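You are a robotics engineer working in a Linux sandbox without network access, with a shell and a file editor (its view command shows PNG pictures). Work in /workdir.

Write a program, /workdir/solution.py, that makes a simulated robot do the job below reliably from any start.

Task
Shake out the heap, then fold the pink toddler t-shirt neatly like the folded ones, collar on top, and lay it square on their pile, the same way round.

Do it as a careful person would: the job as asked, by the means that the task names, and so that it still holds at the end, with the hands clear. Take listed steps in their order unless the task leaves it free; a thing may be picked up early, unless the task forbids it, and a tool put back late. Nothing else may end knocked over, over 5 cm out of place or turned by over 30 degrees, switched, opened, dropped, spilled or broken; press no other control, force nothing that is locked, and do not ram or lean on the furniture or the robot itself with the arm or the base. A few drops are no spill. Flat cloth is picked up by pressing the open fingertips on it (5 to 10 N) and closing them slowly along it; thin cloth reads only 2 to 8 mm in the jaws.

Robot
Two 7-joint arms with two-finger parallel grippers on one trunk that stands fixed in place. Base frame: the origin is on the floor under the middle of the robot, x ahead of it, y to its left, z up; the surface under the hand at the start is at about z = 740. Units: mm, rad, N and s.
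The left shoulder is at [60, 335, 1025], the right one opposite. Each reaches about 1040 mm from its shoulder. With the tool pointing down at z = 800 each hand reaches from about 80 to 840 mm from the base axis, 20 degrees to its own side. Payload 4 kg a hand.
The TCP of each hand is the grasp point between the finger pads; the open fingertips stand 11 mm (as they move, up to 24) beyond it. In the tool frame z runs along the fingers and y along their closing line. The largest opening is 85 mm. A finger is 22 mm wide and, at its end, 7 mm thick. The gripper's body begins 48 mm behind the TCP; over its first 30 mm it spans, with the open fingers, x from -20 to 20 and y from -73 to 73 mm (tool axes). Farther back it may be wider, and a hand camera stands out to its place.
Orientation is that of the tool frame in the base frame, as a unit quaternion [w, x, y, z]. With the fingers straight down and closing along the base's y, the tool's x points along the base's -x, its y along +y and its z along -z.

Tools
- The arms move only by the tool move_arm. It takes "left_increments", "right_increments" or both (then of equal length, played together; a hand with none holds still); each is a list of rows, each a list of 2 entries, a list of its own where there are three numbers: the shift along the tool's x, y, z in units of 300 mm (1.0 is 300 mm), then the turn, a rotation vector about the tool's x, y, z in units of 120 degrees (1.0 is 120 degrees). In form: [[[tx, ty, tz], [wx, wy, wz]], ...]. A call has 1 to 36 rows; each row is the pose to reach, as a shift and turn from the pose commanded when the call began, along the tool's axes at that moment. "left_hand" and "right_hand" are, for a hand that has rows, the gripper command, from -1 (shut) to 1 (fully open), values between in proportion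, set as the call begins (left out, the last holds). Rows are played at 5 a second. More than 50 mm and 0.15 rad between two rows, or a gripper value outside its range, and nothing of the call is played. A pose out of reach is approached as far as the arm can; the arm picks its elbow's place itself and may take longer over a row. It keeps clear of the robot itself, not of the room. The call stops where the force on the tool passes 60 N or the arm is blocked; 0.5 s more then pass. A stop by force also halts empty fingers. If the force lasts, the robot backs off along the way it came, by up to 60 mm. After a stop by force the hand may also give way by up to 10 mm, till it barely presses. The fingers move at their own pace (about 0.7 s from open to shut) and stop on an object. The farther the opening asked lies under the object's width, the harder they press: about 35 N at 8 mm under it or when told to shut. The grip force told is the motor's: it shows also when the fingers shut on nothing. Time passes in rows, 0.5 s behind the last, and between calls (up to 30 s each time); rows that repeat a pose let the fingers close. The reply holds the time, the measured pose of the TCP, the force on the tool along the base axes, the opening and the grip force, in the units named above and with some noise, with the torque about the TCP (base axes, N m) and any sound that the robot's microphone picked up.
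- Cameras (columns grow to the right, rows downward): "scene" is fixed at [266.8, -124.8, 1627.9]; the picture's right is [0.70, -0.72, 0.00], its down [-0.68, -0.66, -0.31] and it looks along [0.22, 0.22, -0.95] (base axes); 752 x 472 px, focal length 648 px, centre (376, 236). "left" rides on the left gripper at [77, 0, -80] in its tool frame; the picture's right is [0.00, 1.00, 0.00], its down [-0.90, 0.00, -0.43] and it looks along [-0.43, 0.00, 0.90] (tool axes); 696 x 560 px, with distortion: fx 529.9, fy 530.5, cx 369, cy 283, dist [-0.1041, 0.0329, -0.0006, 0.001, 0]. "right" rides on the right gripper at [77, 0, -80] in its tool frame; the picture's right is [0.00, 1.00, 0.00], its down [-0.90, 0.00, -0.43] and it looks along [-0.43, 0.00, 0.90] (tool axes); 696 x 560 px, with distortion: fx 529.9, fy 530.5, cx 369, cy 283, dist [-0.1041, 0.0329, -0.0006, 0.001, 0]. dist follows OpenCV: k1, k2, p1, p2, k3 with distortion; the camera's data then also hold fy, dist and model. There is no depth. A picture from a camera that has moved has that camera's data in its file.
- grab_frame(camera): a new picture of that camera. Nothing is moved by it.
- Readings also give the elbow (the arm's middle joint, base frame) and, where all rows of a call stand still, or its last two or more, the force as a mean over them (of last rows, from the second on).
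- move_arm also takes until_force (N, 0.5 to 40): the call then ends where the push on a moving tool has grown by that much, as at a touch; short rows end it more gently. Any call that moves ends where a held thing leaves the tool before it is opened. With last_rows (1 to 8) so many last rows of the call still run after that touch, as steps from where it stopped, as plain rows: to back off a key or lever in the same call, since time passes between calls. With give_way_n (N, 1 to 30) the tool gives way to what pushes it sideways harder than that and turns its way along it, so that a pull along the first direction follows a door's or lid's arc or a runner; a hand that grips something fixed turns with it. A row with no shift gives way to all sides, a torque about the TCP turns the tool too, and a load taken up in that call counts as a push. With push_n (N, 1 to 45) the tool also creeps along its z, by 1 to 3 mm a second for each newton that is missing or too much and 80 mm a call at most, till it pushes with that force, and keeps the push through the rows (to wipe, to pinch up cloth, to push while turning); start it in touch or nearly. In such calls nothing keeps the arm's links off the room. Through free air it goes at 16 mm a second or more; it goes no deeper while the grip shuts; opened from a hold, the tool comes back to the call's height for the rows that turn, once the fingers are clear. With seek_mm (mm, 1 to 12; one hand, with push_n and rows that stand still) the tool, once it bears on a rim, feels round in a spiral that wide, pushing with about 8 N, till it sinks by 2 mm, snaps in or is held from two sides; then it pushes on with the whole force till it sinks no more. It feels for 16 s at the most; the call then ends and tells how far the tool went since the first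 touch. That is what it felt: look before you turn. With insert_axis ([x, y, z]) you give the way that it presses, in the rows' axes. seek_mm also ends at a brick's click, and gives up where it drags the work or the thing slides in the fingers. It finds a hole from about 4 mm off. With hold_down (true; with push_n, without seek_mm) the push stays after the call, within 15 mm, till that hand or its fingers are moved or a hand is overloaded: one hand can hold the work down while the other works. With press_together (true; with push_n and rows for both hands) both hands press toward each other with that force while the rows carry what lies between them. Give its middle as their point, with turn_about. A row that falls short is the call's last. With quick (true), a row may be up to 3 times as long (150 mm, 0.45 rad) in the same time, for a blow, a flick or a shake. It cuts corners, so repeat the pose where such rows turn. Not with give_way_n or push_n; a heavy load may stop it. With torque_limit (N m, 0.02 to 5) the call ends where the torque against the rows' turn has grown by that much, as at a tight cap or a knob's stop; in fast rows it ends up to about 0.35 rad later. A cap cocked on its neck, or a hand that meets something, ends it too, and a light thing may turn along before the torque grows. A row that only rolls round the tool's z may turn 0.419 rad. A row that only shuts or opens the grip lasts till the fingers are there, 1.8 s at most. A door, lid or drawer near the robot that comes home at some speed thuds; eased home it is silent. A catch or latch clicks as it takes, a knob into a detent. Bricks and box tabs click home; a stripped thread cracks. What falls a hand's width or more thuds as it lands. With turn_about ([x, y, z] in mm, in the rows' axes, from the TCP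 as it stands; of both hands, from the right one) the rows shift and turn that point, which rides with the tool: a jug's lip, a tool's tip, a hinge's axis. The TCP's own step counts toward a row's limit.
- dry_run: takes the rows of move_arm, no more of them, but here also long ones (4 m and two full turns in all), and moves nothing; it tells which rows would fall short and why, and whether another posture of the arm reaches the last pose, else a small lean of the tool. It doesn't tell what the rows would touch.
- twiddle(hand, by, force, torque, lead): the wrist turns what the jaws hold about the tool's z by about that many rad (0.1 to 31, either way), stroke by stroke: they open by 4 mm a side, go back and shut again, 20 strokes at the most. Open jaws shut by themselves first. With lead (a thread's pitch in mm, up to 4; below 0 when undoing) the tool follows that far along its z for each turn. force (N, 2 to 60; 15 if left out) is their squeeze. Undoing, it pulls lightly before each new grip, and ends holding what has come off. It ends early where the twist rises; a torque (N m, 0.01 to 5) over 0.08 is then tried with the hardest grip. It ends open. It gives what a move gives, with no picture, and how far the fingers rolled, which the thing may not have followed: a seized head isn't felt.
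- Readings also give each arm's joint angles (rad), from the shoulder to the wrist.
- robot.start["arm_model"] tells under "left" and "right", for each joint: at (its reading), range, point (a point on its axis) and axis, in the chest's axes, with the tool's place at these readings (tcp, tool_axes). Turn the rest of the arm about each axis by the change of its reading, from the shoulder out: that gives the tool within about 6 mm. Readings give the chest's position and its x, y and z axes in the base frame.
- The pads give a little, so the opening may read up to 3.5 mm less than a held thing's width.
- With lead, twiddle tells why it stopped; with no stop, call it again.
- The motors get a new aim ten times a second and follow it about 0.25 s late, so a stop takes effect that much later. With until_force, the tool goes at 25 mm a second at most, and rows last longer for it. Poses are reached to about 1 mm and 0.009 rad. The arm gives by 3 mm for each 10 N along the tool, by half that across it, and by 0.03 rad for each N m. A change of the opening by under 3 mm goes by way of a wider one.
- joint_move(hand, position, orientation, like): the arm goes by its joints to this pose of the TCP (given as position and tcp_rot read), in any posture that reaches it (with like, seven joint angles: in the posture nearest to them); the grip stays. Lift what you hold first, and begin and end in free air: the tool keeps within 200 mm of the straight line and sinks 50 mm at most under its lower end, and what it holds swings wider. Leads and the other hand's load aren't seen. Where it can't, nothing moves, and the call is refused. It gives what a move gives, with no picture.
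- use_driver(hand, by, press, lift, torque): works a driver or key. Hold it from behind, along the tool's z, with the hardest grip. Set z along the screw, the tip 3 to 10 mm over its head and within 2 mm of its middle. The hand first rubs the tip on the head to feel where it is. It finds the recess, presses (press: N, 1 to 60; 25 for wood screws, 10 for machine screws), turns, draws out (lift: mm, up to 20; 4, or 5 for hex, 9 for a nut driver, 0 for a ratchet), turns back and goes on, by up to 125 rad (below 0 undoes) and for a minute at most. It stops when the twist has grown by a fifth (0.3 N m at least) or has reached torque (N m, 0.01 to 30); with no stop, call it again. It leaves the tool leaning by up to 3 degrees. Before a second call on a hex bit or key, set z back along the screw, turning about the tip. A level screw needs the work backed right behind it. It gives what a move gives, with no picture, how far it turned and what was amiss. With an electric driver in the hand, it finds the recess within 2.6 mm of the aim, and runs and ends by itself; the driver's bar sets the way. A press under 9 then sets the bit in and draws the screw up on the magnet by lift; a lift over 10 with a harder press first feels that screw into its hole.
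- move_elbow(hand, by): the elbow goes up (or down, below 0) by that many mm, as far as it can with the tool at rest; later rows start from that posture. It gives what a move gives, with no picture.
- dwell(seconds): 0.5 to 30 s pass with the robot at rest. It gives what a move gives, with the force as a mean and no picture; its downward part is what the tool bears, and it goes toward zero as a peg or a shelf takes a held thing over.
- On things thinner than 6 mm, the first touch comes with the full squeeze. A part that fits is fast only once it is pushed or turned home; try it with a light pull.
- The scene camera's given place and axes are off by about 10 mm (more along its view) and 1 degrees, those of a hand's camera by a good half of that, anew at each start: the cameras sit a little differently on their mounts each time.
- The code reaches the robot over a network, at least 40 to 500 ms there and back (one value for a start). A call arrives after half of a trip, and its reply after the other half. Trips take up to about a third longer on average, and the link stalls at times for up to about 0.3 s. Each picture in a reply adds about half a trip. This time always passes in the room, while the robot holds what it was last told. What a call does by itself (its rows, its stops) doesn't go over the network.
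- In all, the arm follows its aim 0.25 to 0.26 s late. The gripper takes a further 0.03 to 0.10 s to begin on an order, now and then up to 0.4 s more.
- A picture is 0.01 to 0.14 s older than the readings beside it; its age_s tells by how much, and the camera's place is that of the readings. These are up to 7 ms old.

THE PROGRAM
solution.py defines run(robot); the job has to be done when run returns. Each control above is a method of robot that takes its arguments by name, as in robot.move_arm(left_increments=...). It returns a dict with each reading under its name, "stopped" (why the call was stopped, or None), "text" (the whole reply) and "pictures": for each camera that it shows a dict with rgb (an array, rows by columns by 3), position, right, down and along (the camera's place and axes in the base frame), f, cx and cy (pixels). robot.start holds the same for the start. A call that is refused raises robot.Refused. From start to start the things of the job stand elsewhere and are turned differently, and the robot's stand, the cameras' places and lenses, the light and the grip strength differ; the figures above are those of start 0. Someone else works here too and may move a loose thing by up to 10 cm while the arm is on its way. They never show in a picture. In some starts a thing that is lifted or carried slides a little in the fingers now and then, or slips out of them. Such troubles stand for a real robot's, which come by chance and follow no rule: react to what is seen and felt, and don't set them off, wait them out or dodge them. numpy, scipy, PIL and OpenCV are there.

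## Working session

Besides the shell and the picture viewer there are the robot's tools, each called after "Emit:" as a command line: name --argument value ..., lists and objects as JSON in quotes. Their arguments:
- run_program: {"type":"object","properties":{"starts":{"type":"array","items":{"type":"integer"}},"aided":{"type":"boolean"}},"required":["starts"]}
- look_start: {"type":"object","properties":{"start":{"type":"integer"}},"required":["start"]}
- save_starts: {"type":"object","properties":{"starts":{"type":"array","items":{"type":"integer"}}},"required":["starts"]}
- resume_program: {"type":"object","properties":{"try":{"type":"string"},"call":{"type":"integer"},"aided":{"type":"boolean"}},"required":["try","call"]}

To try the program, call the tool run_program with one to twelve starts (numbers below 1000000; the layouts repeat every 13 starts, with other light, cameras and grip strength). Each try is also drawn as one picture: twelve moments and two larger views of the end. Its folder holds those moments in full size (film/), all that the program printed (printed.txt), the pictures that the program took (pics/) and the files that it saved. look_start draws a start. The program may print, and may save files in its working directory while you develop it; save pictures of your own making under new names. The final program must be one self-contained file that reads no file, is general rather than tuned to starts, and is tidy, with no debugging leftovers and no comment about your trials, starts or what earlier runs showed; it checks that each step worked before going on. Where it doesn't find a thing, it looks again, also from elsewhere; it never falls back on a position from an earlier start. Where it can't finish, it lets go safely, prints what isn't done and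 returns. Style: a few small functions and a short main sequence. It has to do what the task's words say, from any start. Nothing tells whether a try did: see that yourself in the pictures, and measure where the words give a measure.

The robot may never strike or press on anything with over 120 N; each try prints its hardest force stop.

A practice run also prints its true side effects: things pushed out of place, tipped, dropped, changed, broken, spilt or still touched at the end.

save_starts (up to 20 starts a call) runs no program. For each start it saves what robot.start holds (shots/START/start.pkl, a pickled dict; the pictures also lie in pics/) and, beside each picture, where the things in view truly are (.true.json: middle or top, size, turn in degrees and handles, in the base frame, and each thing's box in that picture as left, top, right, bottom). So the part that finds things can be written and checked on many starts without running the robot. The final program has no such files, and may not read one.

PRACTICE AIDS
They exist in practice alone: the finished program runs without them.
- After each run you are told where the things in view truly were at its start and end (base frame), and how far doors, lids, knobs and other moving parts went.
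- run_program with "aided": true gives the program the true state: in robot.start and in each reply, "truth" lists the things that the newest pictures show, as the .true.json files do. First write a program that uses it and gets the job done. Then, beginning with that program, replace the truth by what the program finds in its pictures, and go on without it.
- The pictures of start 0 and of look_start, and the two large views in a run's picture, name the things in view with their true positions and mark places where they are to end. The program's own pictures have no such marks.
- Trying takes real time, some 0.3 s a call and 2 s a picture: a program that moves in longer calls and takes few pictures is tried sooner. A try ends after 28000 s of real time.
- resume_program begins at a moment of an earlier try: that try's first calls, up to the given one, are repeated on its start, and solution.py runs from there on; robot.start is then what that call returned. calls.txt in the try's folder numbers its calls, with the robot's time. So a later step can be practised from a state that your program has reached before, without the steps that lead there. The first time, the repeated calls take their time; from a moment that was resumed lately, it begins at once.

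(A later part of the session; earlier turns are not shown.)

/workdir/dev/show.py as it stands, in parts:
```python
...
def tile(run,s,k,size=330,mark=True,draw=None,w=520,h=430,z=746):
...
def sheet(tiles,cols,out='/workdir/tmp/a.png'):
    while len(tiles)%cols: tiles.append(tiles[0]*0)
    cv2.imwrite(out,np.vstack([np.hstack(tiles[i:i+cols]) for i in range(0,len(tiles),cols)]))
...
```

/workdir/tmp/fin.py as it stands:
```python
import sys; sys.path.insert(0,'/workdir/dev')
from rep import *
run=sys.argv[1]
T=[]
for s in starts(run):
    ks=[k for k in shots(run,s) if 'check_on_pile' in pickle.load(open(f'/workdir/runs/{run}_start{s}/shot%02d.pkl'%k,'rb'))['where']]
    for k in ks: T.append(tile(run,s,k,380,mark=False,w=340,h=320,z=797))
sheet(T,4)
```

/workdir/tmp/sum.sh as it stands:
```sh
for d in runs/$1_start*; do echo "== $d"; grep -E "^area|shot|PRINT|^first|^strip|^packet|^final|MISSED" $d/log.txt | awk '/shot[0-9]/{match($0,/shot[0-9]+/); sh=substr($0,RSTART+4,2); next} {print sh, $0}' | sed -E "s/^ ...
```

Emit:
run_program --starts '[200,201,202,203,204,205,206,207,208,209,210,211]'

```text
start 200: the program ran to its end; ended at 346 s after 164 calls; force stops 0; side effects: none; picture: runs/044_start200/film.png
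truly, at the start (base frame, mm): pink toddler t-shirt middle [530.0, -29.0, 761.0], its own corners (two of the hem, then the upper outer ends) [[445.0, -37.0, 743.0], [479.0, -107.0, 743.0], [555.0, -107.0, 741.0], [507.0, 47.0, 741.0]], the middle of its top edge [570.0, -63.0, 741.0], 24% lying open; folded toddler t-shirt middle [552.0, 305.0, 776.0], turned -70.0 degrees; folded toddler t-shirt middle [559.0, 317.0, 756.0], turned -72.0 degrees; shirt board middle [555.0, 311.0, 743.0], turned -71.0 degrees
truly, at the end (base frame, mm): pink toddler t-shirt middle [546.0, 303.0, 797.0], its own corners (two of the hem, then the upper outer ends) [[611.0, 371.0, 795.0], [645.0, 283.0, 796.0], [540.0, 297.0, 796.0], [555.0, 281.0, 791.0]], the middle of its top edge [627.0, 331.0, 790.0], 29% lying open; folded toddler t-shirt middle [552.0, 305.0, 776.0], turned -70.0 degrees; folded toddler t-shirt middle [559.0, 317.0, 756.0], turned -72.0 degrees; shirt board middle [555.0, 311.0, 743.0], turned -71.0 degrees
The shirt lies folded on the pile.

start 201: the program ran to its end; ended at 1035 s after 500 calls; force stops 0; side effects: none; picture: runs/044_start201/film.png
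truly, at the start (base frame, mm): pink toddler t-shirt middle [528.0, -38.0, 759.0], its own corners (two of the hem, then the upper outer ends) [[528.0, -57.0, 741.0], [436.0, -12.0, 749.0], [488.0, -38.0, 750.0], [625.0, -64.0, 741.0]], the middle of its top edge [480.0, 70.0, 742.0], 32% lying open; folded toddler t-shirt middle [660.0, 306.0, 776.0], turned -70.0 degrees; folded toddler t-shirt middle [666.0, 318.0, 756.0], turned -73.0 degrees; shirt board middle [663.0, 313.0, 743.0], turned -71.0 degrees
truly, at the end (base frame, mm): pink toddler t-shirt middle [658.0, 303.0, 797.0], its own corners (two of the hem, then the upper outer ends) [[734.0, 364.0, 793.0], [749.0, 294.0, 795.0], [656.0, 300.0, 799.0], [670.0, 297.0, 791.0]], the middle of its top edge [737.0, 321.0, 792.0], 30% lying open; folded toddler t-shirt middle [660.0, 306.0, 776.0], turned -70.0 degrees; folded toddler t-shirt middle [666.0, 318.0, 756.0], turned -73.0 degrees; shirt board middle [663.0, 313.0, 743.0], turned -71.0 degrees
While spreading: the cloth slipped out of the fingers
The shirt lies folded on the pile.

start 202: the program ran to its end; ended at 342 s after 162 calls; force stops 0; side effects: none; picture: runs/044_start202/film.png
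truly, at the start (base frame, mm): pink toddler t-shirt middle [533.0, -14.0, 761.0], its own corners (two of the hem, then the upper outer ends) [[507.0, -95.0, 743.0], [584.0, -91.0, 743.0], [614.0, -21.0, 741.0], [453.0, -5.0, 741.0]], the middle of its top edge [579.0, 9.0, 741.0], 24% lying open; folded toddler t-shirt middle [598.0, 450.0, 776.0], turned -61.0 degrees; folded toddler t-shirt middle [602.0, 460.0, 756.0], turned -63.0 degrees; shirt board middle [600.0, 457.0, 743.0], turned -62.0 degrees
truly, at the end (base frame, mm): pink toddler t-shirt middle [590.0, 450.0, 798.0], its own corners (two of the hem, then the upper outer ends) [[635.0, 528.0, 795.0], [676.0, 470.0, 791.0], [608.0, 430.0, 803.0], [588.0, 487.0, 797.0]], the middle of its top edge [666.0, 491.0, 788.0], 29% lying open; folded toddler t-shirt middle [598.0, 450.0, 776.0], turned -61.0 degrees; folded toddler t-shirt middle [602.0, 460.0, 756.0], turned -63.0 degrees; shirt board middle [600.0, 457.0, 743.0], turned -62.0 degrees
The shirt lies folded on the pile.

start 203: the program ran to its end; ended at 559 s after 272 calls; force stops 0; side effects: none; picture: runs/044_start203/film.png
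truly, at the start (base frame, mm): pink toddler t-shirt middle [540.0, -17.0, 759.0], its own corners (two of the hem, then the upper outer ends) [[558.0, -22.0, 741.0], [491.0, -99.0, 749.0], [529.0, -56.0, 750.0], [590.0, 70.0, 741.0]], the middle of its top edge [423.0, -35.0, 742.0], 32% lying open; folded toddler t-shirt middle [523.0, 421.0, 776.0], turned -86.0 degrees; folded toddler t-shirt middle [532.0, 427.0, 756.0], turned -89.0 degrees; shirt board middle [528.0, 427.0, 743.0], turned -87.0 degrees
truly, at the end (base frame, mm): pink toddler t-shirt middle [507.0, 426.0, 798.0], its own corners (two of the hem, then the upper outer ends) [[580.0, 490.0, 793.0], [597.0, 405.0, 797.0], [513.0, 448.0, 796.0], [506.0, 429.0, 791.0]], the middle of its top edge [589.0, 421.0, 792.0], 28% lying open; folded toddler t-shirt middle [523.0, 421.0, 776.0], turned -86.0 degrees; folded toddler t-shirt middle [532.0, 427.0, 756.0], turned -89.0 degrees; shirt board middle [528.0, 426.0, 743.0], turned -87.0 degrees
The shirt lies folded on the pile.

start 204: the program ran to its end; ended at 343 s after 148 calls; force stops 0; side effects: none; picture: runs/044_start204/film.png
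truly, at the start (base frame, mm): pink toddler t-shirt middle [506.0, -22.0, 761.0], its own corners (two of the hem, then the upper outer ends) [[552.0, 50.0, 743.0], [476.0, 66.0, 743.0], [430.0, 6.0, 741.0], [581.0, -51.0, 741.0]], the middle of its top edge [455.0, -33.0, 741.0], 25% lying open; folded toddler t-shirt middle [524.0, 349.0, 776.0], turned -69.0 degrees; shirt board middle [527.0, 356.0, 743.0], turned -70.0 degrees
truly, at the end (base frame, mm): pink toddler t-shirt middle [512.0, 350.0, 797.0], its own corners (two of the hem, then the upper outer ends) [[570.0, 414.0, 792.0], [599.0, 348.0, 793.0], [503.0, 376.0, 799.0], [516.0, 351.0, 798.0]], the middle of its top edge [602.0, 373.0, 788.0], 30% lying open; shirt board middle [527.0, 356.0, 743.0], turned -70.0 degrees
The shirt lies folded on the pile.

start 205: the program ran to its end; ended at 324 s after 149 calls; force stops 0; side effects: none; picture: runs/044_start205/film.png
truly, at the start (base frame, mm): pink toddler t-shirt middle [500.0, -22.0, 759.0], its own corners (two of the hem, then the upper outer ends) [[483.0, -16.0, 741.0], [552.0, 59.0, 749.0], [512.0, 17.0, 750.0], [447.0, -108.0, 741.0]], the middle of its top edge [618.0, -8.0, 742.0], 32% lying open; folded toddler t-shirt middle [544.0, 453.0, 776.0], turned -84.0 degrees; folded toddler t-shirt middle [554.0, 460.0, 756.0], turned -86.0 degrees; shirt board middle [549.0, 458.0, 743.0], turned -85.0 degrees
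truly, at the end (base frame, mm): pink toddler t-shirt middle [534.0, 459.0, 797.0], its own corners (two of the hem, then the upper outer ends) [[613.0, 534.0, 792.0], [619.0, 435.0, 795.0], [528.0, 484.0, 798.0], [548.0, 438.0, 791.0]], the middle of its top edge [623.0, 465.0, 789.0], 29% lying open; folded toddler t-shirt middle [544.0, 453.0, 776.0], turned -84.0 degrees; folded toddler t-shirt middle [554.0, 460.0, 756.0], turned -86.0 degrees; shirt board middle [549.0, 458.0, 743.0], turned -85.0 degrees
The shirt lies folded on the pile.

start 206: the program ran to its end; ended at 354 s after 160 calls; force stops 0; side effects: none; picture: runs/044_start206/film.png
truly, at the start (base frame, mm): pink toddler t-shirt middle [510.0, -29.0, 761.0], its own corners (two of the hem, then the upper outer ends) [[507.0, 56.0, 743.0], [435.0, 25.0, 743.0], [431.0, -50.0, 741.0], [588.0, -10.0, 741.0]], the middle of its top edge [474.0, -67.0, 741.0], 25% lying open; folded toddler t-shirt middle [569.0, 343.0, 776.0], turned -63.0 degrees; folded toddler t-shirt middle [574.0, 354.0, 756.0], turned -66.0 degrees; shirt board middle [572.0, 349.0, 743.0], turned -64.0 degrees
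truly, at the end (base frame, mm): pink toddler t-shirt middle [558.0, 345.0, 797.0], its own corners (two of the hem, then the upper outer ends) [[601.0, 424.0, 795.0], [648.0, 353.0, 795.0], [551.0, 344.0, 806.0], [564.0, 356.0, 792.0]], the middle of its top edge [640.0, 377.0, 788.0], 30% lying open; folded toddler t-shirt middle [570.0, 343.0, 776.0], turned -63.0 degrees; folded toddler t-shirt middle [574.0, 354.0, 756.0], turned -66.0 degrees; shirt board middle [572.0, 349.0, 743.0], turned -64.0 degrees
The shirt lies folded on the pile.

start 207: the program ran to its end; ended at 293 s after 147 calls; force stops 0; side effects: none; picture: runs/044_start207/film.png
truly, at the start (base frame, mm): pink toddler t-shirt middle [525.0, -39.0, 759.0], its own corners (two of the hem, then the upper outer ends) [[522.0, -57.0, 741.0], [438.0, 1.0, 749.0], [485.0, -33.0, 750.0], [617.0, -79.0, 741.0]], the middle of its top edge [494.0, 75.0, 742.0], 32% lying open; folded toddler t-shirt middle [531.0, 376.0, 776.0], turned -75.0 degrees; folded toddler t-shirt middle [539.0, 387.0, 756.0], turned -78.0 degrees; shirt board middle [535.0, 382.0, 743.0], turned -76.0 degrees
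truly, at the end (base frame, mm): pink toddler t-shirt middle [523.0, 377.0, 797.0], its own corners (two of the hem, then the upper outer ends) [[585.0, 462.0, 795.0], [615.0, 363.0, 795.0], [543.0, 372.0, 797.0], [558.0, 355.0, 795.0]], the middle of its top edge [604.0, 398.0, 791.0], 29% lying open; folded toddler t-shirt middle [531.0, 376.0, 776.0], turned -75.0 degrees; folded toddler t-shirt middle [539.0, 387.0, 756.0], turned -78.0 degrees; shirt board middle [535.0, 382.0, 743.0], turned -76.0 degrees
The shirt lies folded on the pile.

start 208: the program ran to its end; ended at 967 s after 469 calls; force stops 0; side effects: none; picture: runs/044_start208/film.png
truly, at the start (base frame, mm): pink toddler t-shirt middle [502.0, -29.0, 759.0], its own corners (two of the hem, then the upper outer ends) [[484.0, -30.0, 741.0], [522.0, 65.0, 749.0], [499.0, 11.0, 750.0], [483.0, -128.0, 741.0]], the middle of its top edge [607.0, 26.0, 742.0], 32% lying open; folded toddler t-shirt middle [628.0, 321.0, 776.0], turned -103.0 degrees; folded toddler t-shirt middle [637.0, 315.0, 756.0], turned -106.0 degrees; shirt board middle [635.0, 325.0, 743.0], turned -104.0 degrees
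truly, at the end (base frame, mm): pink toddler t-shirt middle [629.0, 319.0, 798.0], its own corners (two of the hem, then the upper outer ends) [[717.0, 365.0, 794.0], [670.0, 240.0, 793.0], [635.0, 321.0, 799.0], [634.0, 296.0, 791.0]], the middle of its top edge [711.0, 285.0, 787.0], 30% lying open; folded toddler t-shirt middle [629.0, 321.0, 776.0], turned -103.0 degrees; folded toddler t-shirt middle [637.0, 315.0, 756.0], turned -106.0 degrees; shirt board middle [635.0, 325.0, 743.0], turned -104.0 degrees
Trouble: the shirt is not square on the pile
The shirt lies folded on the pile.

start 209: the program ran to its end; ended at 691 s after 317 calls; force stops 0; side effects: none; picture: runs/044_start209/film.png
truly, at the start (base frame, mm): pink toddler t-shirt middle [514.0, -7.0, 761.0], its own corners (two of the hem, then the upper outer ends) [[596.0, -28.0, 743.0], [587.0, 50.0, 743.0], [515.0, 74.0, 741.0], [511.0, -87.0, 741.0]], the middle of its top edge [487.0, 37.0, 741.0], 25% lying open; folded toddler t-shirt middle [625.0, 374.0, 776.0], turned -65.0 degrees
truly, at the end (base frame, mm): pink toddler t-shirt middle [617.0, 376.0, 797.0], its own corners (two of the hem, then the upper outer ends) [[664.0, 463.0, 793.0], [709.0, 386.0, 796.0], [623.0, 393.0, 801.0], [638.0, 365.0, 791.0]], the middle of its top edge [700.0, 403.0, 796.0], 30% lying open; folded toddler t-shirt middle [625.0, 374.0, 776.0], turned -65.0 degrees; folded toddler t-shirt middle [630.0, 387.0, 756.0], turned -68.0 degrees; shirt board middle [627.0, 381.0, 743.0], turned -67.0 degrees
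While spreading: the cloth slipped out of the fingers
While spreading: stopped in row 5 (right hand): the held thing left the tool; the commanded pose is now the measured one
The shirt lies folded on the pile.

start 210: the program ran to its end; ended at 394 s after 161 calls; force stops 0; side effects: none; picture: runs/044_start210/film.png
truly, at the start (base frame, mm): pink toddler t-shirt middle [527.0, -32.0, 761.0], its own corners (two of the hem, then the upper outer ends) [[443.0, -15.0, 743.0], [456.0, -92.0, 743.0], [529.0, -113.0, 741.0], [527.0, 48.0, 741.0]], the middle of its top edge [555.0, -76.0, 741.0], 25% lying open; folded toddler t-shirt middle [627.0, 361.0, 776.0], turned -57.0 degrees; folded toddler t-shirt middle [631.0, 369.0, 756.0], turned -60.0 degrees; shirt board middle [629.0, 368.0, 743.0], turned -59.0 degrees
truly, at the end (base frame, mm): pink toddler t-shirt middle [620.0, 361.0, 798.0], its own corners (two of the hem, then the upper outer ends) [[669.0, 440.0, 794.0], [707.0, 370.0, 795.0], [643.0, 346.0, 804.0], [631.0, 361.0, 797.0]], the middle of its top edge [692.0, 404.0, 789.0], 29% lying open; folded toddler t-shirt middle [627.0, 361.0, 776.0], turned -57.0 degrees; folded toddler t-shirt middle [631.0, 369.0, 756.0], turned -60.0 degrees; shirt board middle [629.0, 368.0, 743.0], turned -59.0 degrees
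The shirt lies folded on the pile.

start 211: the program ran to its end; ended at 360 s after 160 calls; force stops 0; side effects: none; picture: runs/044_start211/film.png
truly, at the start (base frame, mm): pink toddler t-shirt middle [500.0, -22.0, 759.0], its own corners (two of the hem, then the upper outer ends) [[483.0, -15.0, 741.0], [554.0, 57.0, 749.0], [513.0, 17.0, 750.0], [445.0, -105.0, 741.0]], the middle of its top edge [618.0, -11.0, 742.0], 32% lying open; folded toddler t-shirt middle [537.0, 326.0, 776.0], turned -62.0 degrees; folded toddler t-shirt middle [542.0, 337.0, 756.0], turned -64.0 degrees; shirt board middle [539.0, 333.0, 743.0], turned -63.0 degrees
truly, at the end (base frame, mm): pink toddler t-shirt middle [532.0, 322.0, 798.0], its own corners (two of the hem, then the upper outer ends) [[583.0, 406.0, 797.0], [622.0, 317.0, 798.0], [515.0, 335.0, 799.0], [541.0, 306.0, 791.0]], the middle of its top edge [611.0, 358.0, 790.0], 29% lying open; folded toddler t-shirt middle [537.0, 326.0, 776.0], turned -62.0 degrees; folded toddler t-shirt middle [542.0, 337.0, 756.0], turned -64.0 degrees; shirt board middle [539.0, 333.0, 743.0], turned -63.0 degrees
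The shirt lies folded on the pile.
```

```bash
cd /workdir && mkdir -p old/044 && cp dev/base.py dev/see.py dev/main.py dev/log.py solution.py old/044/ && bash tmp/sum.sh 044 && python3 tmp/fin.py 044
```

```text
== runs/044_start200
>05:232,0F|one>06:458,0F|tips>08:680,0F|tips>10:648,0.66F|hem>11:889,1.0F|shoulders>12:942,1.0F|13 first side [81. 85. 85. 85. 85.] 1.0|14 strip [158. 350.] [150. 157. 158. 157. 157.] [-1. -1.  0.  0.  0.]|17 packet [669. -70.] -3 [161. 174.] 0.93|18 packet [552. 306.] 21 [164. 184.] 0.9|18 final [-1.  4.] 1|18 PRINT The shirt lies folded on the pile.|
== runs/044_start201
>05:305,0F|one>06:393,0F|tips>08:741,0.73F|hem>09:317,0F|tips>10:851,0F|tips>11:569,0F|one>12:456,0F|tips>13:576,0.57F|13 PRINT While spreading: the cloth slipped out of the fingers|hem>14:360,0F|tips>15:482,0.43F|hem>16:768,0.73F|tips>17:531,0.42F|hem>18:789,0.53F|one>19:409,0F|tips>20:644,0F|tips>21:655,0.68F|hem>22:899,0.93T|shoulders>23:914,0.86F|hem>24:786,0F|tips>25:573,0F|one>26:449,0F|tips>28:548,0F|tips>30:639,0.72F|hem>31:903,1.0F|shoulders>32:939,1.0F|33 first side [72. 78. 82. 85. 86.] 1.0|34 strip [170. 347.] [150. 158. 165. 167. 170.] [-2.  1.  1.  1. -0.]|37 packet [673. -64.] 0 [172. 170.] 0.93|38 packet [664. 305.] 15 [178. 178.] 0.89|38 final [-3.  4.] -3|38 PRINT The shirt lies folded on the pile.|
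== runs/044_start202
>05:233,0F|one>06:533,0F|tips>08:704,0F|tips>10:643,0.67F|hem>11:908,0.97F|shoulders>12:924,1.0F|13 first side [74. 78. 82. 84. 88.] 1.0|14 strip [165. 345.] [140. 147. 153. 155. 165.] [-1. -0.  1.  1.  0.]|17 packet [666. -60.] 4 [165. 172.] 0.92|18 packet [595. 450.] 28 [170. 182.] 0.88|18 final [2. 1.] 0|18 PRINT The shirt lies folded on the pile.|
== runs/044_start203
>05:304,0F|one>06:423,0F|tips>08:760,0.73F|hem>09:340,0F|tips>10:841,0F|tips>12:561,0F|one>13:410,0F|tips>16:636,0F|tips>19:682,0.71F|hem>22:907,0.96F|shoulders>23:949,1.0F|24 first side [74. 78. 80. 82. 83.] 1.0|25 strip [167. 345.] [152. 160. 165. 164. 167.] [-0.  2.  1.  1. -0.]|28 packet [666. -68.] 1 [169. 172.] 0.94|29 packet [517. 423.] 9 [171. 173.] 0.89|29 final [ 3. -6.] 6|29 PRINT The shirt lies folded on the pile.|
== runs/044_start204
>05:235,0F|one>06:456,0F|tips>07:560,0F|tips>08:698,0.71F|hem>09:903,1.0F|shoulders>10:942,1.0F|11 first side [75. 79. 81. 83. 83.] 1.0|12 strip [164. 348.] [151. 158. 163. 163. 164.] [-1. -0.  0.  0. -0.]|15 packet [671. -77.] -1 [166. 170.] 0.93|16 packet [519. 353.] 19 [168. 183.] 0.9|16 final [5. 0.] -1|16 PRINT The shirt lies folded on the pile.|
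== runs/044_start205
>05:305,0F|one>06:461,0F|tips>07:662,0F|tips>08:604,0.61F|hem>09:904,0.99T|shoulders>10:923,1.0F|11 first side [79. 82. 83. 85. 85.] 1.0|12 strip [162. 347.] [148. 156. 161. 160. 162.] [-2. -0. -1.  0.  0.]|15 packet [665. -64.] 0 [169. 172.] 0.89|16 packet [543. 461.] 8 [168. 180.] 0.9|16 final [7. 1.] 3|16 PRINT The shirt lies folded on the pile.|
== runs/044_start206
>05:235,0F|one>06:458,0F|tips>07:637,0F|tips>08:672,0.68F|hem>09:900,0.99F|shoulders>10:931,1.0F|11 first side [76. 80. 84. 85. 86.] 1.0|12 strip [164. 350.] [150. 154. 162. 162. 163.] [-4.  0.  0.  1.  0.]|15 packet [662. -62.] 0 [164. 170.] 0.95|16 packet [566. 347.] 27 [169. 182.] 0.9|16 final [5. 2.] 1|16 PRINT The shirt lies folded on the pile.|
== runs/044_start207
>05:303,0F|one>06:377,0F|tips>07:689,0.73F|hem>08:913,0.97T|shoulders>09:951,1.0F|10 first side [82. 81. 81. 80. 81.] 1.0|11 strip [158. 349.] [157. 156. 153. 150. 151.] [ 0.  0.  1.  0. -2.]|14 packet [671. -76.] 3 [158. 172.] 0.96|15 packet [524. 380.] 18 [171. 183.] 0.86|15 final [ 5. -2.] 5|15 PRINT The shirt lies folded on the pile.|
== runs/044_start208
>05:306,0F|one>06:434,0F|tips>09:719,0F|tips>11:646,0.65F|hem>12:870,1.0T|shoulders>13:919,0.95F|14 first side [76. 79. 81. 80. 80.] 0.98|15 strip [165. 341.] [159. 163. 165. 161. 161.] [-1.  0. -0. -0. -2.]|18 packet [680. -88.] 1 [168. 173.] 0.92|19 packet [624. 334.] 0 [173. 172.] 0.9|19 final [11. -8.] 14|19 PRINT Trouble: the shirt is not square on the pile|>21:325,0F|middle>22:370,0F|one>23:435,0F|tips>25:656,0F|tips>27:654,0.72F|hem>28:313,0F|tips>29:592,0F|one>30:420,0F|tips>32:629,0.72F|hem>33:299,0F|tips>34:786,0.67F|hem>35:909,0.94T|shoulders>36:910,0.94F|37 first side [83. 84. 84. 83. 82.] 1.0|38 strip [168. 337.] [156. 166. 168. 165. 161.] [ 4.  1.  0.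  0. -0.]|41 packet [661. -70.] 2 [170. 167.] 0.9|42 packet [636. 319.] -16 [176. 186.] 0.86|42 final [-1.  8.] -2|42 PRINT The shirt lies folded on the pile.|
== runs/044_start209
>05:234,0F|one>06:417,0F|tips>08:543,0.59F|08 PRINT While spreading: the cloth slipped out of the fingers|hem>09:196,0F|09 PRINT While spreading: stopped in row 5 (right hand): the held thing left the tool; the commanded|tips>10:311,0F|one>11:468,0F|tips>13:405,0F|tips>14:795,0F|14 MISS ['right']|tips>16:549,0.56F|hem>17:662,0F|one>18:459,0F|tips>20:673,0F|tips>22:637,0.66F|hem>24:896,1.0F|shoulders>25:943,1.0F|26 first side [73. 76. 77. 79. 81.] 0.99|27 strip [162. 347.] [152. 155. 157. 156. 161.] [-5. -3. -1.  1.  0.]|30 packet [665. -84.] 3 [163. 173.] 0.93|31 packet [623. 376.] 27 [174. 181.] 0.88|31 final [4. 2.] 3|31 PRINT The shirt lies folded on the pile.|
== runs/044_start210
>05:233,0F|one>06:482,0F|tips>07:685,0F|tips>08:664,0.73F|hem>10:897,0.95F|shoulders>11:938,1.0F|12 first side [74. 79. 83. 85. 84.] 1.0|13 strip [164. 348.] [146. 154. 160. 161. 163.] [-7. -3. -1.  2.  1.]|16 packet [660. -61.] 1 [165. 174.] 0.92|17 packet [623. 367.] 30 [170. 180.] 0.9|17 final [6. 2.] -1|17 PRINT The shirt lies folded on the pile.|
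== runs/044_start211
>05:308,0F|one>06:418,0F|tips>09:714,0F|tips>12:633,0.62F|hem>14:899,0.89T|shoulders>15:938,1.0F|16 first side [80. 83. 84. 83. 80.] 1.0|17 strip [164. 349.] [154. 158. 163. 163. 162.] [-4.  0.  0.  0.  0.]|20 packet [679. -84.] 0 [165. 176.] 0.89|21 packet [539. 324.] 27 [169. 180.] 0.89|21 final [-2.  2.] -1|21 PRINT The shirt lies folded on the pile.|
```

View /workdir/tmp/a.png

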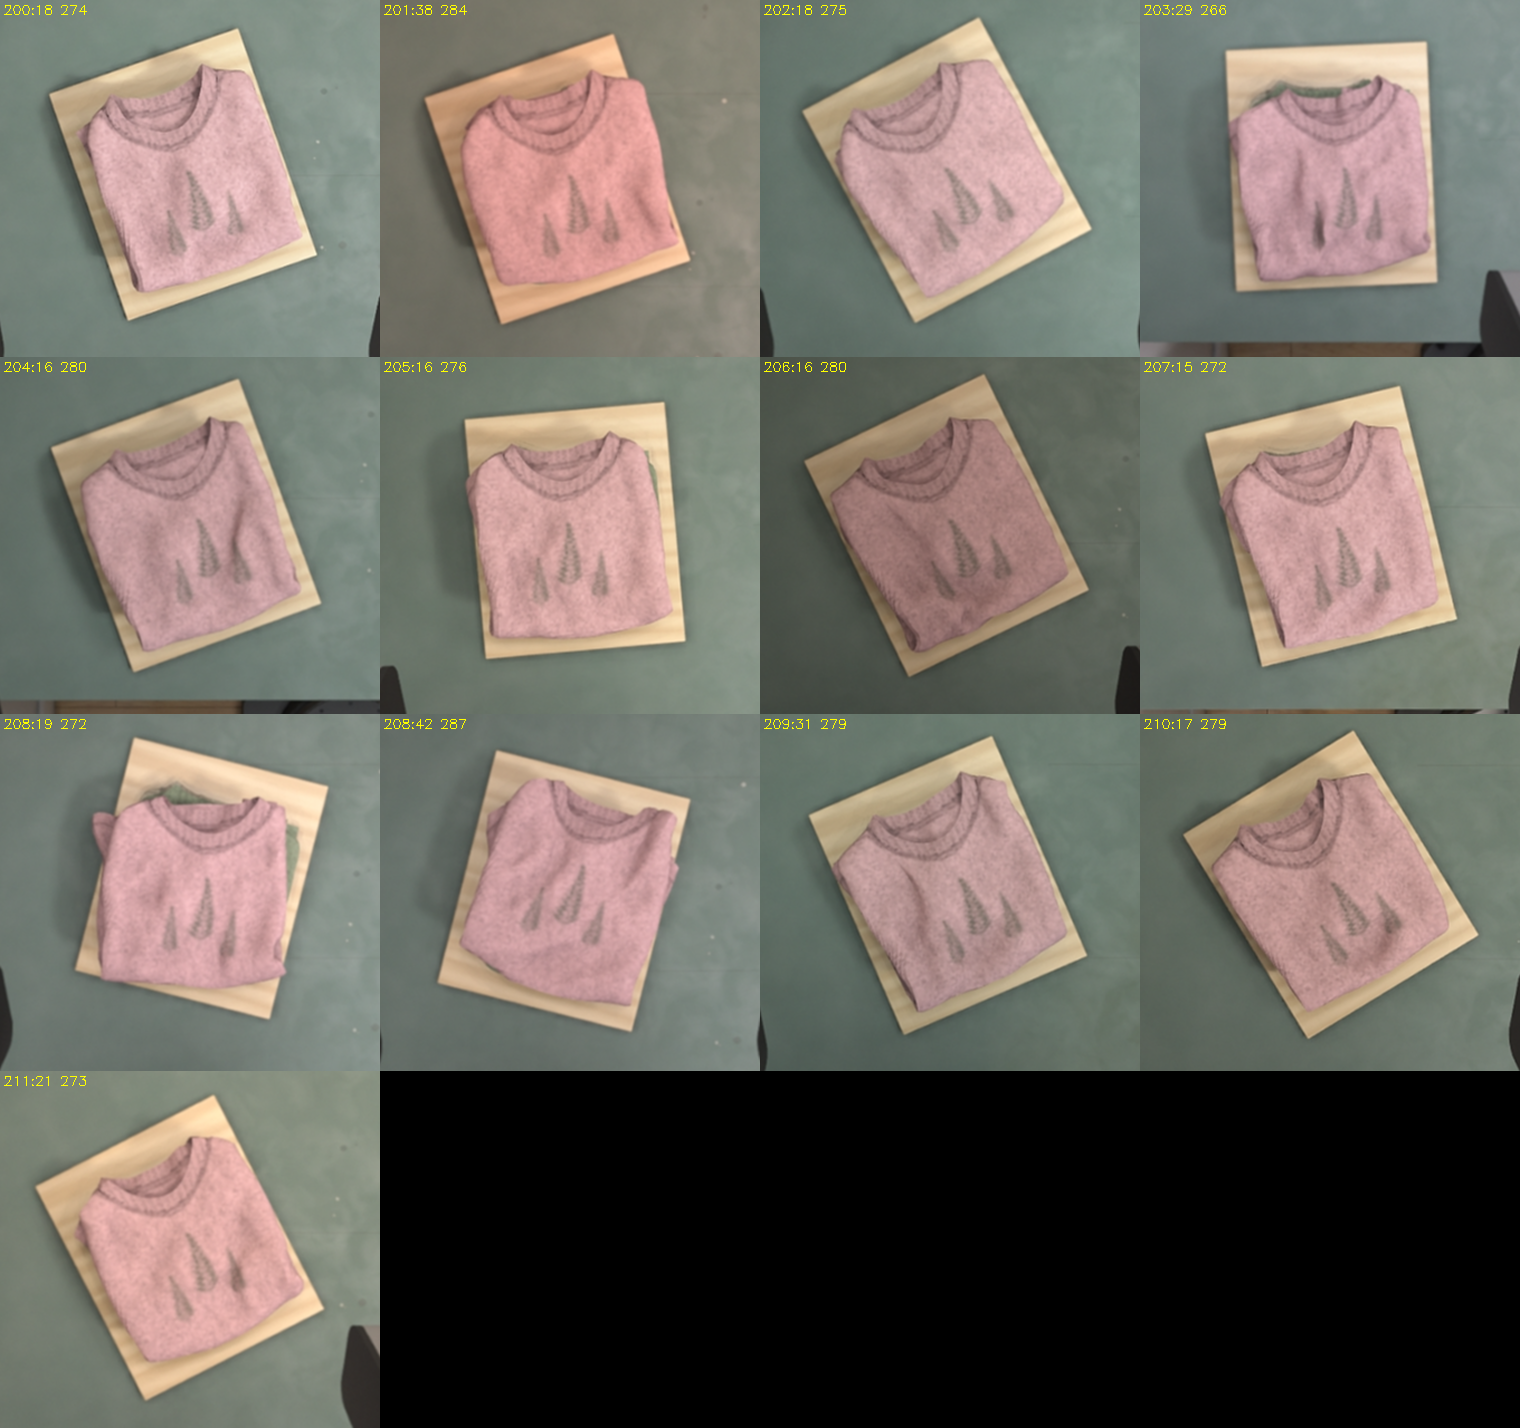

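```bash
cd /workdir && cat dev/show.py dev/rep.py && cat > tmp/s1.py <<'E'
import sys; sys.path.insert(0,'/workdir/dev')
from rep import *
L=[(201,7),(201,8),(201,9),(201,10),(203,8),(203,9),(203,10),(203,12),(208,27),(208,28),(208,32),(208,33),(207,7),(207,8),(210,8),(210,10)]
sheet([tile('044',s,k,380) for s,k in L],4)
E
python3 tmp/s1.py
```

```text
import sys,glob,pickle
exec(open('/workdir/dev/base.py').read())
def load(run,s,k,z=746):
    d=f'/workdir/runs/{run}_start{s}/'
    D=pickle.load(open(d+'shot%02d.pkl'%k,'rb')); m=pickle.load(open(d+'mount.pkl','rb'))
    return Map(D['pic'],m,z),D
def px(p): return (int(round(MAP_CORNER[1]-p[1])),int(round(MAP_CORNER[0]-p[0])))
def truth(D):
    for t in D['truth'] or []:
        if 'pink' in t['name']: return t
def tile(run,s,k,size=330,mark=True,draw=None,w=520,h=430,z=746):
    try: M,D=load(run,s,k,z)
    except FileNotFoundError: return np.zeros((int(size*h/w),size,3),'u1')
    im=M.rgb[:,:,::-1].copy(); t=truth(D); mask=M.shirt()
    if t and mark:
        for p,c in zip(t['own_corners']+[t['neck']],[(255,0,0),(255,200,0),(0,200,0),(0,255,255),(0,0,255)]): cv2.circle(im,px(p),7,c,2)
    if draw: draw(im,M,D)
    P=points_of(mask) if mask.any() else np.array([[550.,0]]); cx,cy=px((P.min(0)+P.max(0))/2)
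    im=cv2.getRectSubPix(im,(w,h),(cx,cy)); im=cv2.resize(im,(size,int(size*h/w)),interpolation=cv2.INTER_AREA if size<w else cv2.INTER_CUBIC)
    cv2.putText(im,f'{s}:{k} {mask.sum()/100:.0f} '+(str(t['lies_open']) if t else ''),(3,14),0,.45,(0,255,255),1)
    return im
def sheet(tiles,cols,out='/workdir/tmp/a.png'):
    while len(tiles)%cols: tiles.append(tiles[0]*0)
    cv2.imwrite(out,np.vstack([np.hstack(tiles[i:i+cols]) for i in range(0,len(tiles),cols)]))
if __name__=='__main__':
    run=sys.argv[1]; ss=sys.argv[2].split(','); ks=[int(k) for k in sys.argv[3].split(',')]; size=int(sys.argv[4]); cols=int(sys.argv[5])
    sheet([tile(run,s,k,size) for s in ss for k in ks],cols)
import sys; sys.path.insert(0,'/workdir/dev')
from show import *
import re,os
def shots(run,s): return sorted(int(f[-6:-4]) for f in glob.glob(f'/workdir/runs/{run}_start{s}/shot*'))
def starts(run): return sorted(int(d.split('start')[-1]) for d in glob.glob(f'/workdir/runs/{run}_start*'))
def events(run):
    for s in starts(run):
        L=open(f'/workdir/runs/{run}_start{s}/log.txt').read().split('\n')
        for l in L:
            if ('stopped' in l and 'as much as was asked' not in l) or 'short' in l or 'Trouble' in l or 'MISSED' in l or 'thud' in l: print(s,re.sub(r' r=\d+','',l)[:230])
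def left_shots(run,s): return [k for k in shots(run,s) if 'fy' in pickle.load(open(f'/workdir/runs/{run}_start{s}/shot%02d.pkl'%k,'rb'))['pic'] ]
```

View /workdir/tmp/a.png

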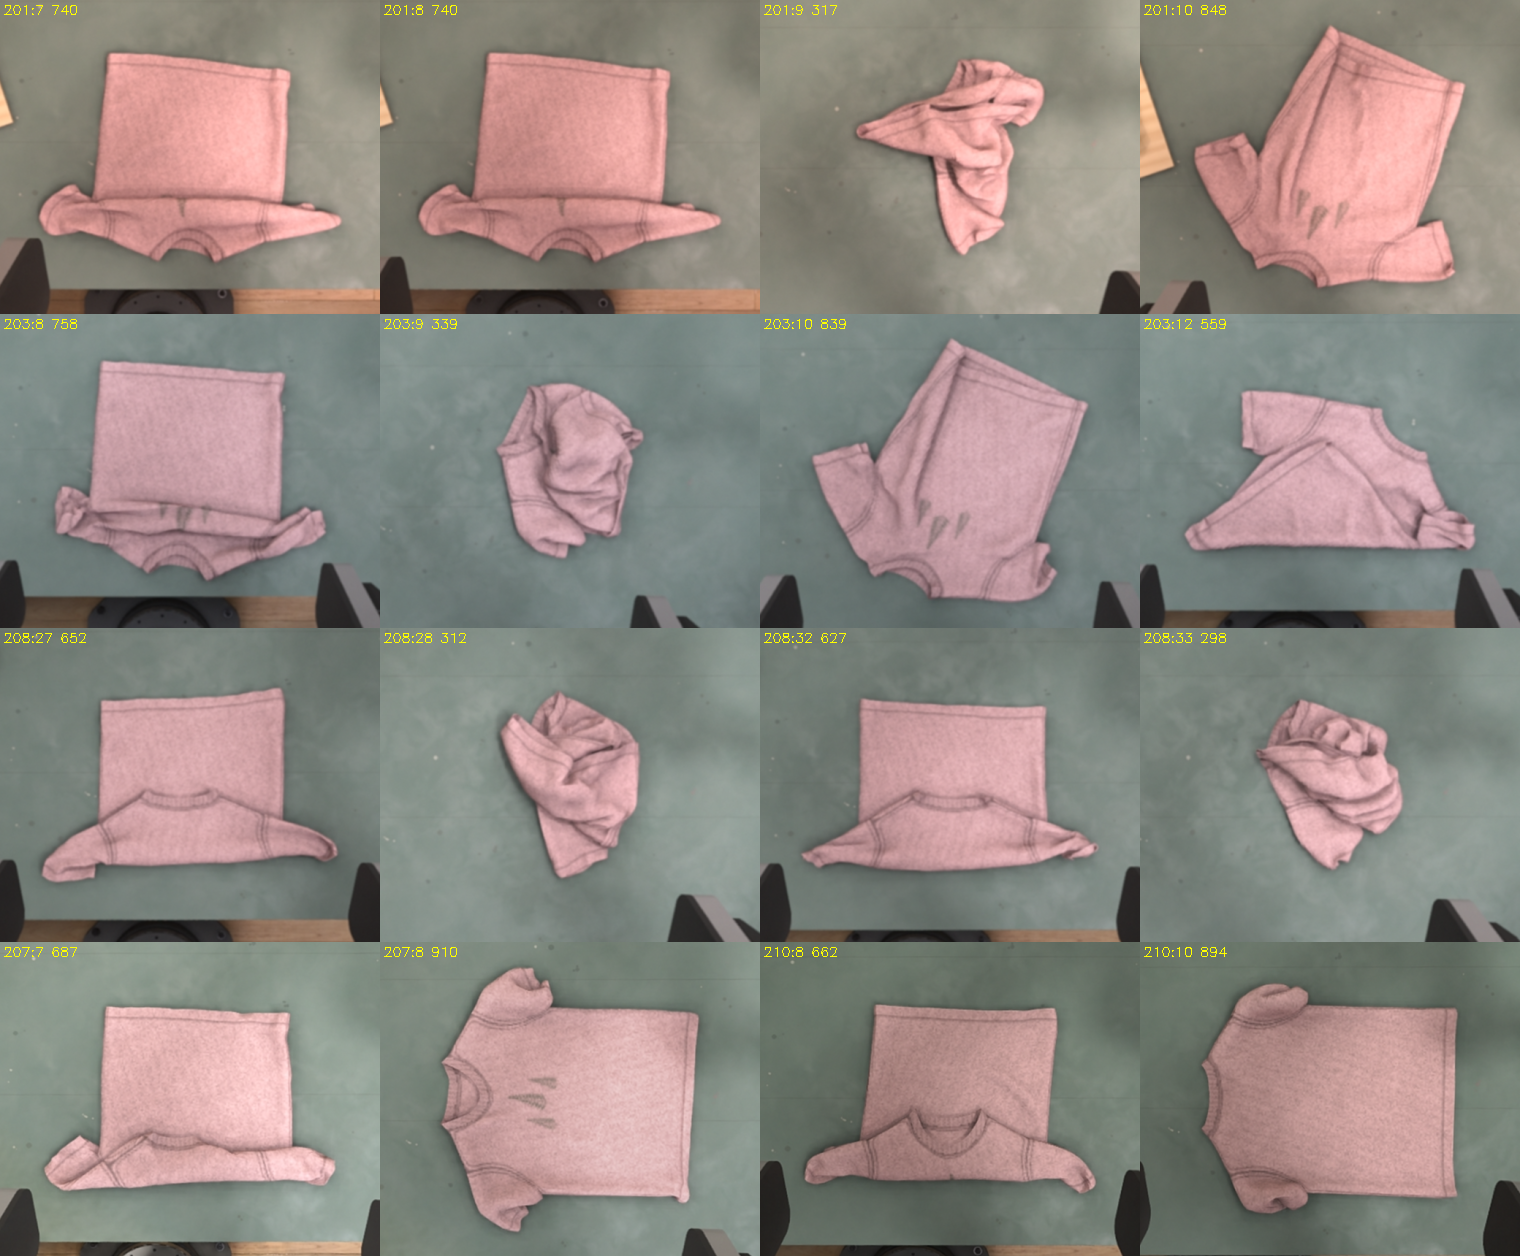

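```bash
cd /workdir && p(){ awk "/shot$2/{f=1} f{print} /shot$3/{exit}" runs/044_start$1/log.txt | cut -c1-210 | sed -E 's/ r=[0-9]+//'; echo; }; p 201 08 09; p 208 27 28; p 210 08 10; grep -n "" runs/044_start201/calls.txt | sed -n 55,85p | cut -c1-200
```

```text
#47 shirt<spread<fold_and_stack shot08 None
area 741.94 hem [666.0, -76.0] share 0.73 front False ['one', 'tips']
pinch {'left': [674.0, 30.0, 764.0, 264.0, 0.0, 0.0], 'right': [652.0, -183.0, 764.0, -96.0, 0.0, 0.0]} 68
#48 pinch<hang_by_two t=90.5 | l [675, 34, 844] F[0.2, 1.0, -0.3] w28.2 e116 | r [653, -184, 845] F[0.0, -0.7, 0.7] w28.3 e-310 
#49 pinch<hang_by_two t=91.8 
#50 pinch<hang_by_two t=95.6 | l [673, 28, 768] F[1.1, 0.3, -0.1] w28.0 e102 | r [651, -182, 770] F[0.0, -0.2, -0.4] w28.3 e-309 
#51 press_and_close<pinch t=96.8 | l [674, 27, 766] F[-1.6, 1.0, 5.5] w28.6 e101 | r [652, -182, 766] F[0.0, -0.7, 4.1] w28.3 e-306 
#52 press_and_close<pinch t=98.0 | l [673, 26, 766] F[-1.4, 0.2, 5.3] w1.6 e100 | r [652, -181, 766] F[0.3, 0.1, 7.0] w1.6 e-305 
#53 lift<hang_by_two t=101.6 | l [673, 28, 831] F[0.2, 0.0, -0.1] w1.6 e110 | r [651, -182, 833] F[-0.3, 0.4, 0.0] w1.6 e-309 
#54 hang_by_two<open_further t=105.0 | l [667, -60, 1147] F[-0.3, 0.0, 0.3] w1.6 e183 | r [466, -76, 1148] F[0.2, -0.7, -0.4] w1.6 e-298 
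#55 hang_by_two<open_further t=106.9 | l [686, -60, 1146] F[-3.2, 0.5, -0.6] w1.6 e186 | r [446, -76, 1149] F[3.0, 0.2, -0.5] w1.6 e-305 stopped in row 6 (right hand): the force on the tool changed by as 
#56 hang_by_two<open_further t=107.7 | l [682, -60, 1145] F[-1.1, -0.1, 0.2] w1.6 e184 | r [451, -76, 1147] F[1.1, -0.1, 0.0] w1.6 e-301 
#57 shake<hang_by_two t=109.7 | l [681, -59, 1147] F[-1.4, -0.6, -0.1] w1.6 e199 | r [448, -77, 1147] F[2.2, 0.3, -0.4] w1.6 e-296 
#58 shake<hang_by_two t=111.0 
#59 hang_by_two<open_further t=112.8 | l [684, 93, 1116] F[-0.5, -0.2, 0.1] w1.6 e256 | r [454, 79, 1117] F[1.4, -0.2, -0.4] w1.6 e-210 
#60 hang_by_two<open_further t=115.8 | l [685, -286, 785] F[-1.3, -0.4, -0.9] w1.6 e59 | r [451, -300, 780] F[1.6, -0.2, 0.1] w1.6 e-400 
#61 let_go<hang_by_two t=117.0 | l [685, -286, 784] F[0.4, 0.4, 0.1] w35.3 e62 | r [450, -300, 780] F[1.2, -0.7, -0.2] w34.7 e-400 
#62 let_go<hang_by_two t=119.0 | l [676, -226, 941] F[0.0, -0.1, 0.1] w35.3 e109 | r [458, -360, 944] F[0.9, -0.2, -0.8] w34.7 e-386 
#63 shirt<spread t=121.0 | l [518, -50, 1239] F[1.4, 0.8, -0.8] w85.1 e167 | r [499, -480, 998] F[0.4, -0.4, 0.2] w84.8 e-390 
#64 shirt<spread<fold_and_stack shot09 None

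#256 shirt<spread<fold_and_stack shot27 None
area 654.11 hem [662.0, -71.0] share 0.72 front False ['middle', 'one', 'tips', 'tips']
pinch {'left': [650.0, 35.0, 764.0, 274.0, 0.0, 0.0], 'right': [666.0, -177.0, 764.0, -86.0, 0.0, 0.0]} 66
#257 pinch<hang_by_two t=519.7 | l [646, 38, 847] F[0.3, -0.1, 0.1] w28.4 e203 | r [663, -180, 843] F[-0.1, -0.4, -0.4] w28.3 e-405 
#258 pinch<hang_by_two t=521.1 
#259 pinch<hang_by_two t=525.0 | l [652, 35, 770] F[0.7, 0.4, 1.0] w28.4 e185 | r [668, -177, 772] F[-1.0, 0.0, -0.9] w28.3 e-405 
#260 press_and_close<pinch t=526.3 | l [652, 35, 766] F[-1.6, 0.1, 5.2] w29.1 e186 | r [668, -177, 766] F[0.4, -0.1, 2.0] w28.3 e-401 
#261 press_and_close<pinch t=527.5 | l [653, 34, 766] F[-1.5, 0.7, 6.5] w29.1 e186 | r [668, -177, 766] F[-1.6, -0.6, 5.8] w28.3 e-403 
#262 press_and_close<pinch t=528.8 | l [652, 34, 766] F[-1.2, -0.6, 5.3] w1.3 e184 | r [668, -176, 766] F[-1.2, 0.7, 5.3] w1.6 e-405 
#263 lift<hang_by_two t=532.5 | l [652, 34, 831] F[0.2, -0.7, -0.3] w1.3 e192 | r [667, -177, 833] F[0.9, 0.3, -0.7] w1.6 e-399 
#264 hang_by_two<open_further t=536.2 | l [666, -60, 1146] F[1.0, 0.0, 0.2] w1.3 e249 | r [468, -77, 1150] F[-0.1, 0.5, 0.1] w1.6 e-389 
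#265 hang_by_two<open_further t=538.3 | l [686, -62, 1145] F[-3.2, 0.5, -0.1] w1.3 e252 | r [443, -77, 1149] F[3.4, -1.2, 0.5] w1.6 e-391 stopped in row 7 (right hand): the force on the tool changed by a
#266 hang_by_two<open_further t=539.1 | l [684, -59, 1145] F[-2.1, 0.0, 0.1] w1.3 e249 | r [449, -74, 1149] F[2.0, 0.7, -1.2] w1.6 e-390 
#267 shake<hang_by_two t=541.2 | l [684, -62, 1147] F[-1.4, 1.1, -0.4] w1.3 e249 | r [448, -74, 1148] F[1.7, -1.5, -0.2] w1.6 e-364 
#268 shake<hang_by_two t=542.6 
#269 hang_by_two<open_further t=544.5 | l [690, 94, 1118] F[-2.1, -0.8, 0.1] w1.3 e315 | r [450, 79, 1120] F[3.0, -0.3, 0.5] w1.6 e-264 
#270 hang_by_two<open_further t=547.9 | l [678, -282, 784] F[-1.2, -0.6, -0.4] w1.3 e107 | r [450, -303, 778] F[-0.3, -0.8, -0.1] w1.6 e-516 
#271 let_go<hang_by_two t=549.2 | l [678, -282, 784] F[-0.5, 0.2, 0.4] w35.7 e107 | r [450, -303, 778] F[1.2, -0.1, 0.1] w34.9 e-516 
#272 let_go<hang_by_two t=551.2 | l [673, -223, 938] F[0.2, -0.5, 0.5] w35.7 e173 | r [456, -364, 942] F[-0.1, 1.1, -0.4] w34.9 e-521 
#273 shirt<spread t=553.2 | l [524, -46, 1241] F[-0.3, -0.1, 0.1] w85.1 e207 | r [501, -478, 999] F[-0.5, 0.1, -0.6] w85.1 e-506 
#274 shirt<spread t=554.6 
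#275 shirt<spread<fold_and_stack shot28 None

#64 shirt<spread<fold_and_stack shot08 None
area 664.74 hem [678.0, -94.0] share 0.73 front False ['one', 'tips', 'tips']
pinch {'left': [675.0, 13.0, 764.0, 269.0, 0.0, 0.0], 'right': [671.0, -200.0, 764.0, -91.0, 0.0, 0.0]} 66
#65 pinch<hang_by_two t=157.6 | l [674, 10, 848] F[0.2, 0.1, 0.2] w28.2 e109 | r [671, -200, 846] F[-0.1, 0.3, 0.4] w28.0 e-325 
#66 pinch<hang_by_two t=159.2 
#67 pinch<hang_by_two t=163.4 | l [674, 17, 769] F[0.5, 0.7, 1.1] w28.2 e95 | r [672, -199, 771] F[1.2, -0.3, 0.7] w28.0 e-321 
#68 press_and_close<pinch t=164.9 | l [676, 16, 766] F[-0.2, 0.6, 4.9] w28.6 e98 | r [673, -199, 766] F[-0.5, -0.3, 3.8] w28.0 e-318 
#69 press_and_close<pinch t=166.5 | l [675, 16, 766] F[-0.8, -0.2, 5.8] w2.0 e97 | r [673, -198, 766] F[-2.2, 0.2, 6.2] w1.9 e-318 
#70 lift<hang_by_two t=170.4 | l [674, 18, 832] F[0.4, -0.5, 0.3] w1.6 e108 | r [671, -199, 833] F[-0.6, 0.5, 0.0] w1.7 e-321 
#71 hang_by_two<open_further t=174.4 | l [667, -61, 1147] F[-0.3, 0.7, 0.1] w1.6 e185 | r [467, -76, 1149] F[0.2, 0.4, -0.1] w1.7 e-303 
#72 hang_by_two<open_further t=176.7 | l [688, -61, 1145] F[-3.8, 0.0, -0.8] w1.6 e186 | r [444, -76, 1148] F[3.9, 0.2, 0.1] w1.7 e-306 stopped in row 7 (left hand): the force on the tool changed by as m
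#73 hang_by_two<open_further t=177.9 | l [684, -60, 1145] F[-1.8, -0.4, -0.2] w1.6 e182 | r [448, -75, 1148] F[2.3, 0.5, 0.1] w1.7 e-306 
#74 shake<hang_by_two t=180.3 | l [684, -57, 1145] F[-2.5, -0.8, 0.1] w1.6 e193 | r [448, -75, 1147] F[1.9, -0.4, 0.5] w1.7 e-305 
#75 hang_by_two<open_further t=182.5 | l [686, 91, 1119] F[-0.5, 0.1, 0.6] w1.6 e241 | r [450, 78, 1117] F[0.9, -0.4, 0.3] w1.7 e-225 
#76 hang_by_two<open_further t=185.8 | l [685, -283, 782] F[-0.9, -0.2, -0.5] w1.6 e50 | r [450, -302, 778] F[1.8, 0.4, 0.5] w1.7 e-422 
#77 let_go<hang_by_two t=187.4 | l [684, -283, 783] F[0.3, 0.2, 0.0] w34.7 e51 | r [450, -302, 778] F[-0.9, -0.6, -0.2] w34.9 e-418 
#78 let_go<hang_by_two t=190.3 | l [678, -223, 939] F[0.0, -0.4, 0.3] w34.7 e98 | r [455, -361, 944] F[0.1, 0.4, -0.2] w34.9 e-403 
#79 shirt<spread t=193.3 | l [517, -51, 1238] F[0.3, 0.4, -0.9] w85.3 e156 | r [498, -481, 1001] F[0.2, 0.3, 0.1] w85.4 e-404 
#80 shirt<spread t=194.9 
#81 shirt<spread<fold_and_stack shot09 None
#82 shirt<spread t=197.1 | l [530, -50, 1241] F[0.5, 1.0, -0.1] w85.3 e170 | r [500, -479, 1000] F[-0.2, -0.2, 0.9] w85.4 e-404 
#83 shirt<spread<fold_and_stack shot10 None

55:55 106.9 s move_arm
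56:56 107.7 s move_arm
57:57 109.7 s move_arm
58:58 111.0 s dwell
59:59 112.8 s move_arm
60:60 115.8 s move_arm
61:61 117.0 s move_arm
62:62 119.0 s move_arm
63:63 121.0 s move_arm
64:64 121.1 s grab_frame
65:65 124.9 s move_arm
66:66 126.2 s dwell
67:67 131.0 s move_arm
68:68 132.2 s move_arm
69:69 133.4 s move_arm
70:70 137.0 s move_arm
71:71 140.7 s move_arm
72:72 142.6 s move_arm
73:73 143.4 s move_arm
74:74 145.6 s move_arm
75:75 147.8 s move_arm
76:76 150.8 s move_arm
77:77 152.1 s move_arm
78:78 154.6 s move_arm
79:79 156.7 s move_arm
80:80 158.0 s dwell
81:81 158.1 s grab_frame
82:82 162.3 s move_arm
83:83 163.6 s dwell
84:84 167.4 s move_arm
85:85 168.6 s move_arm
```

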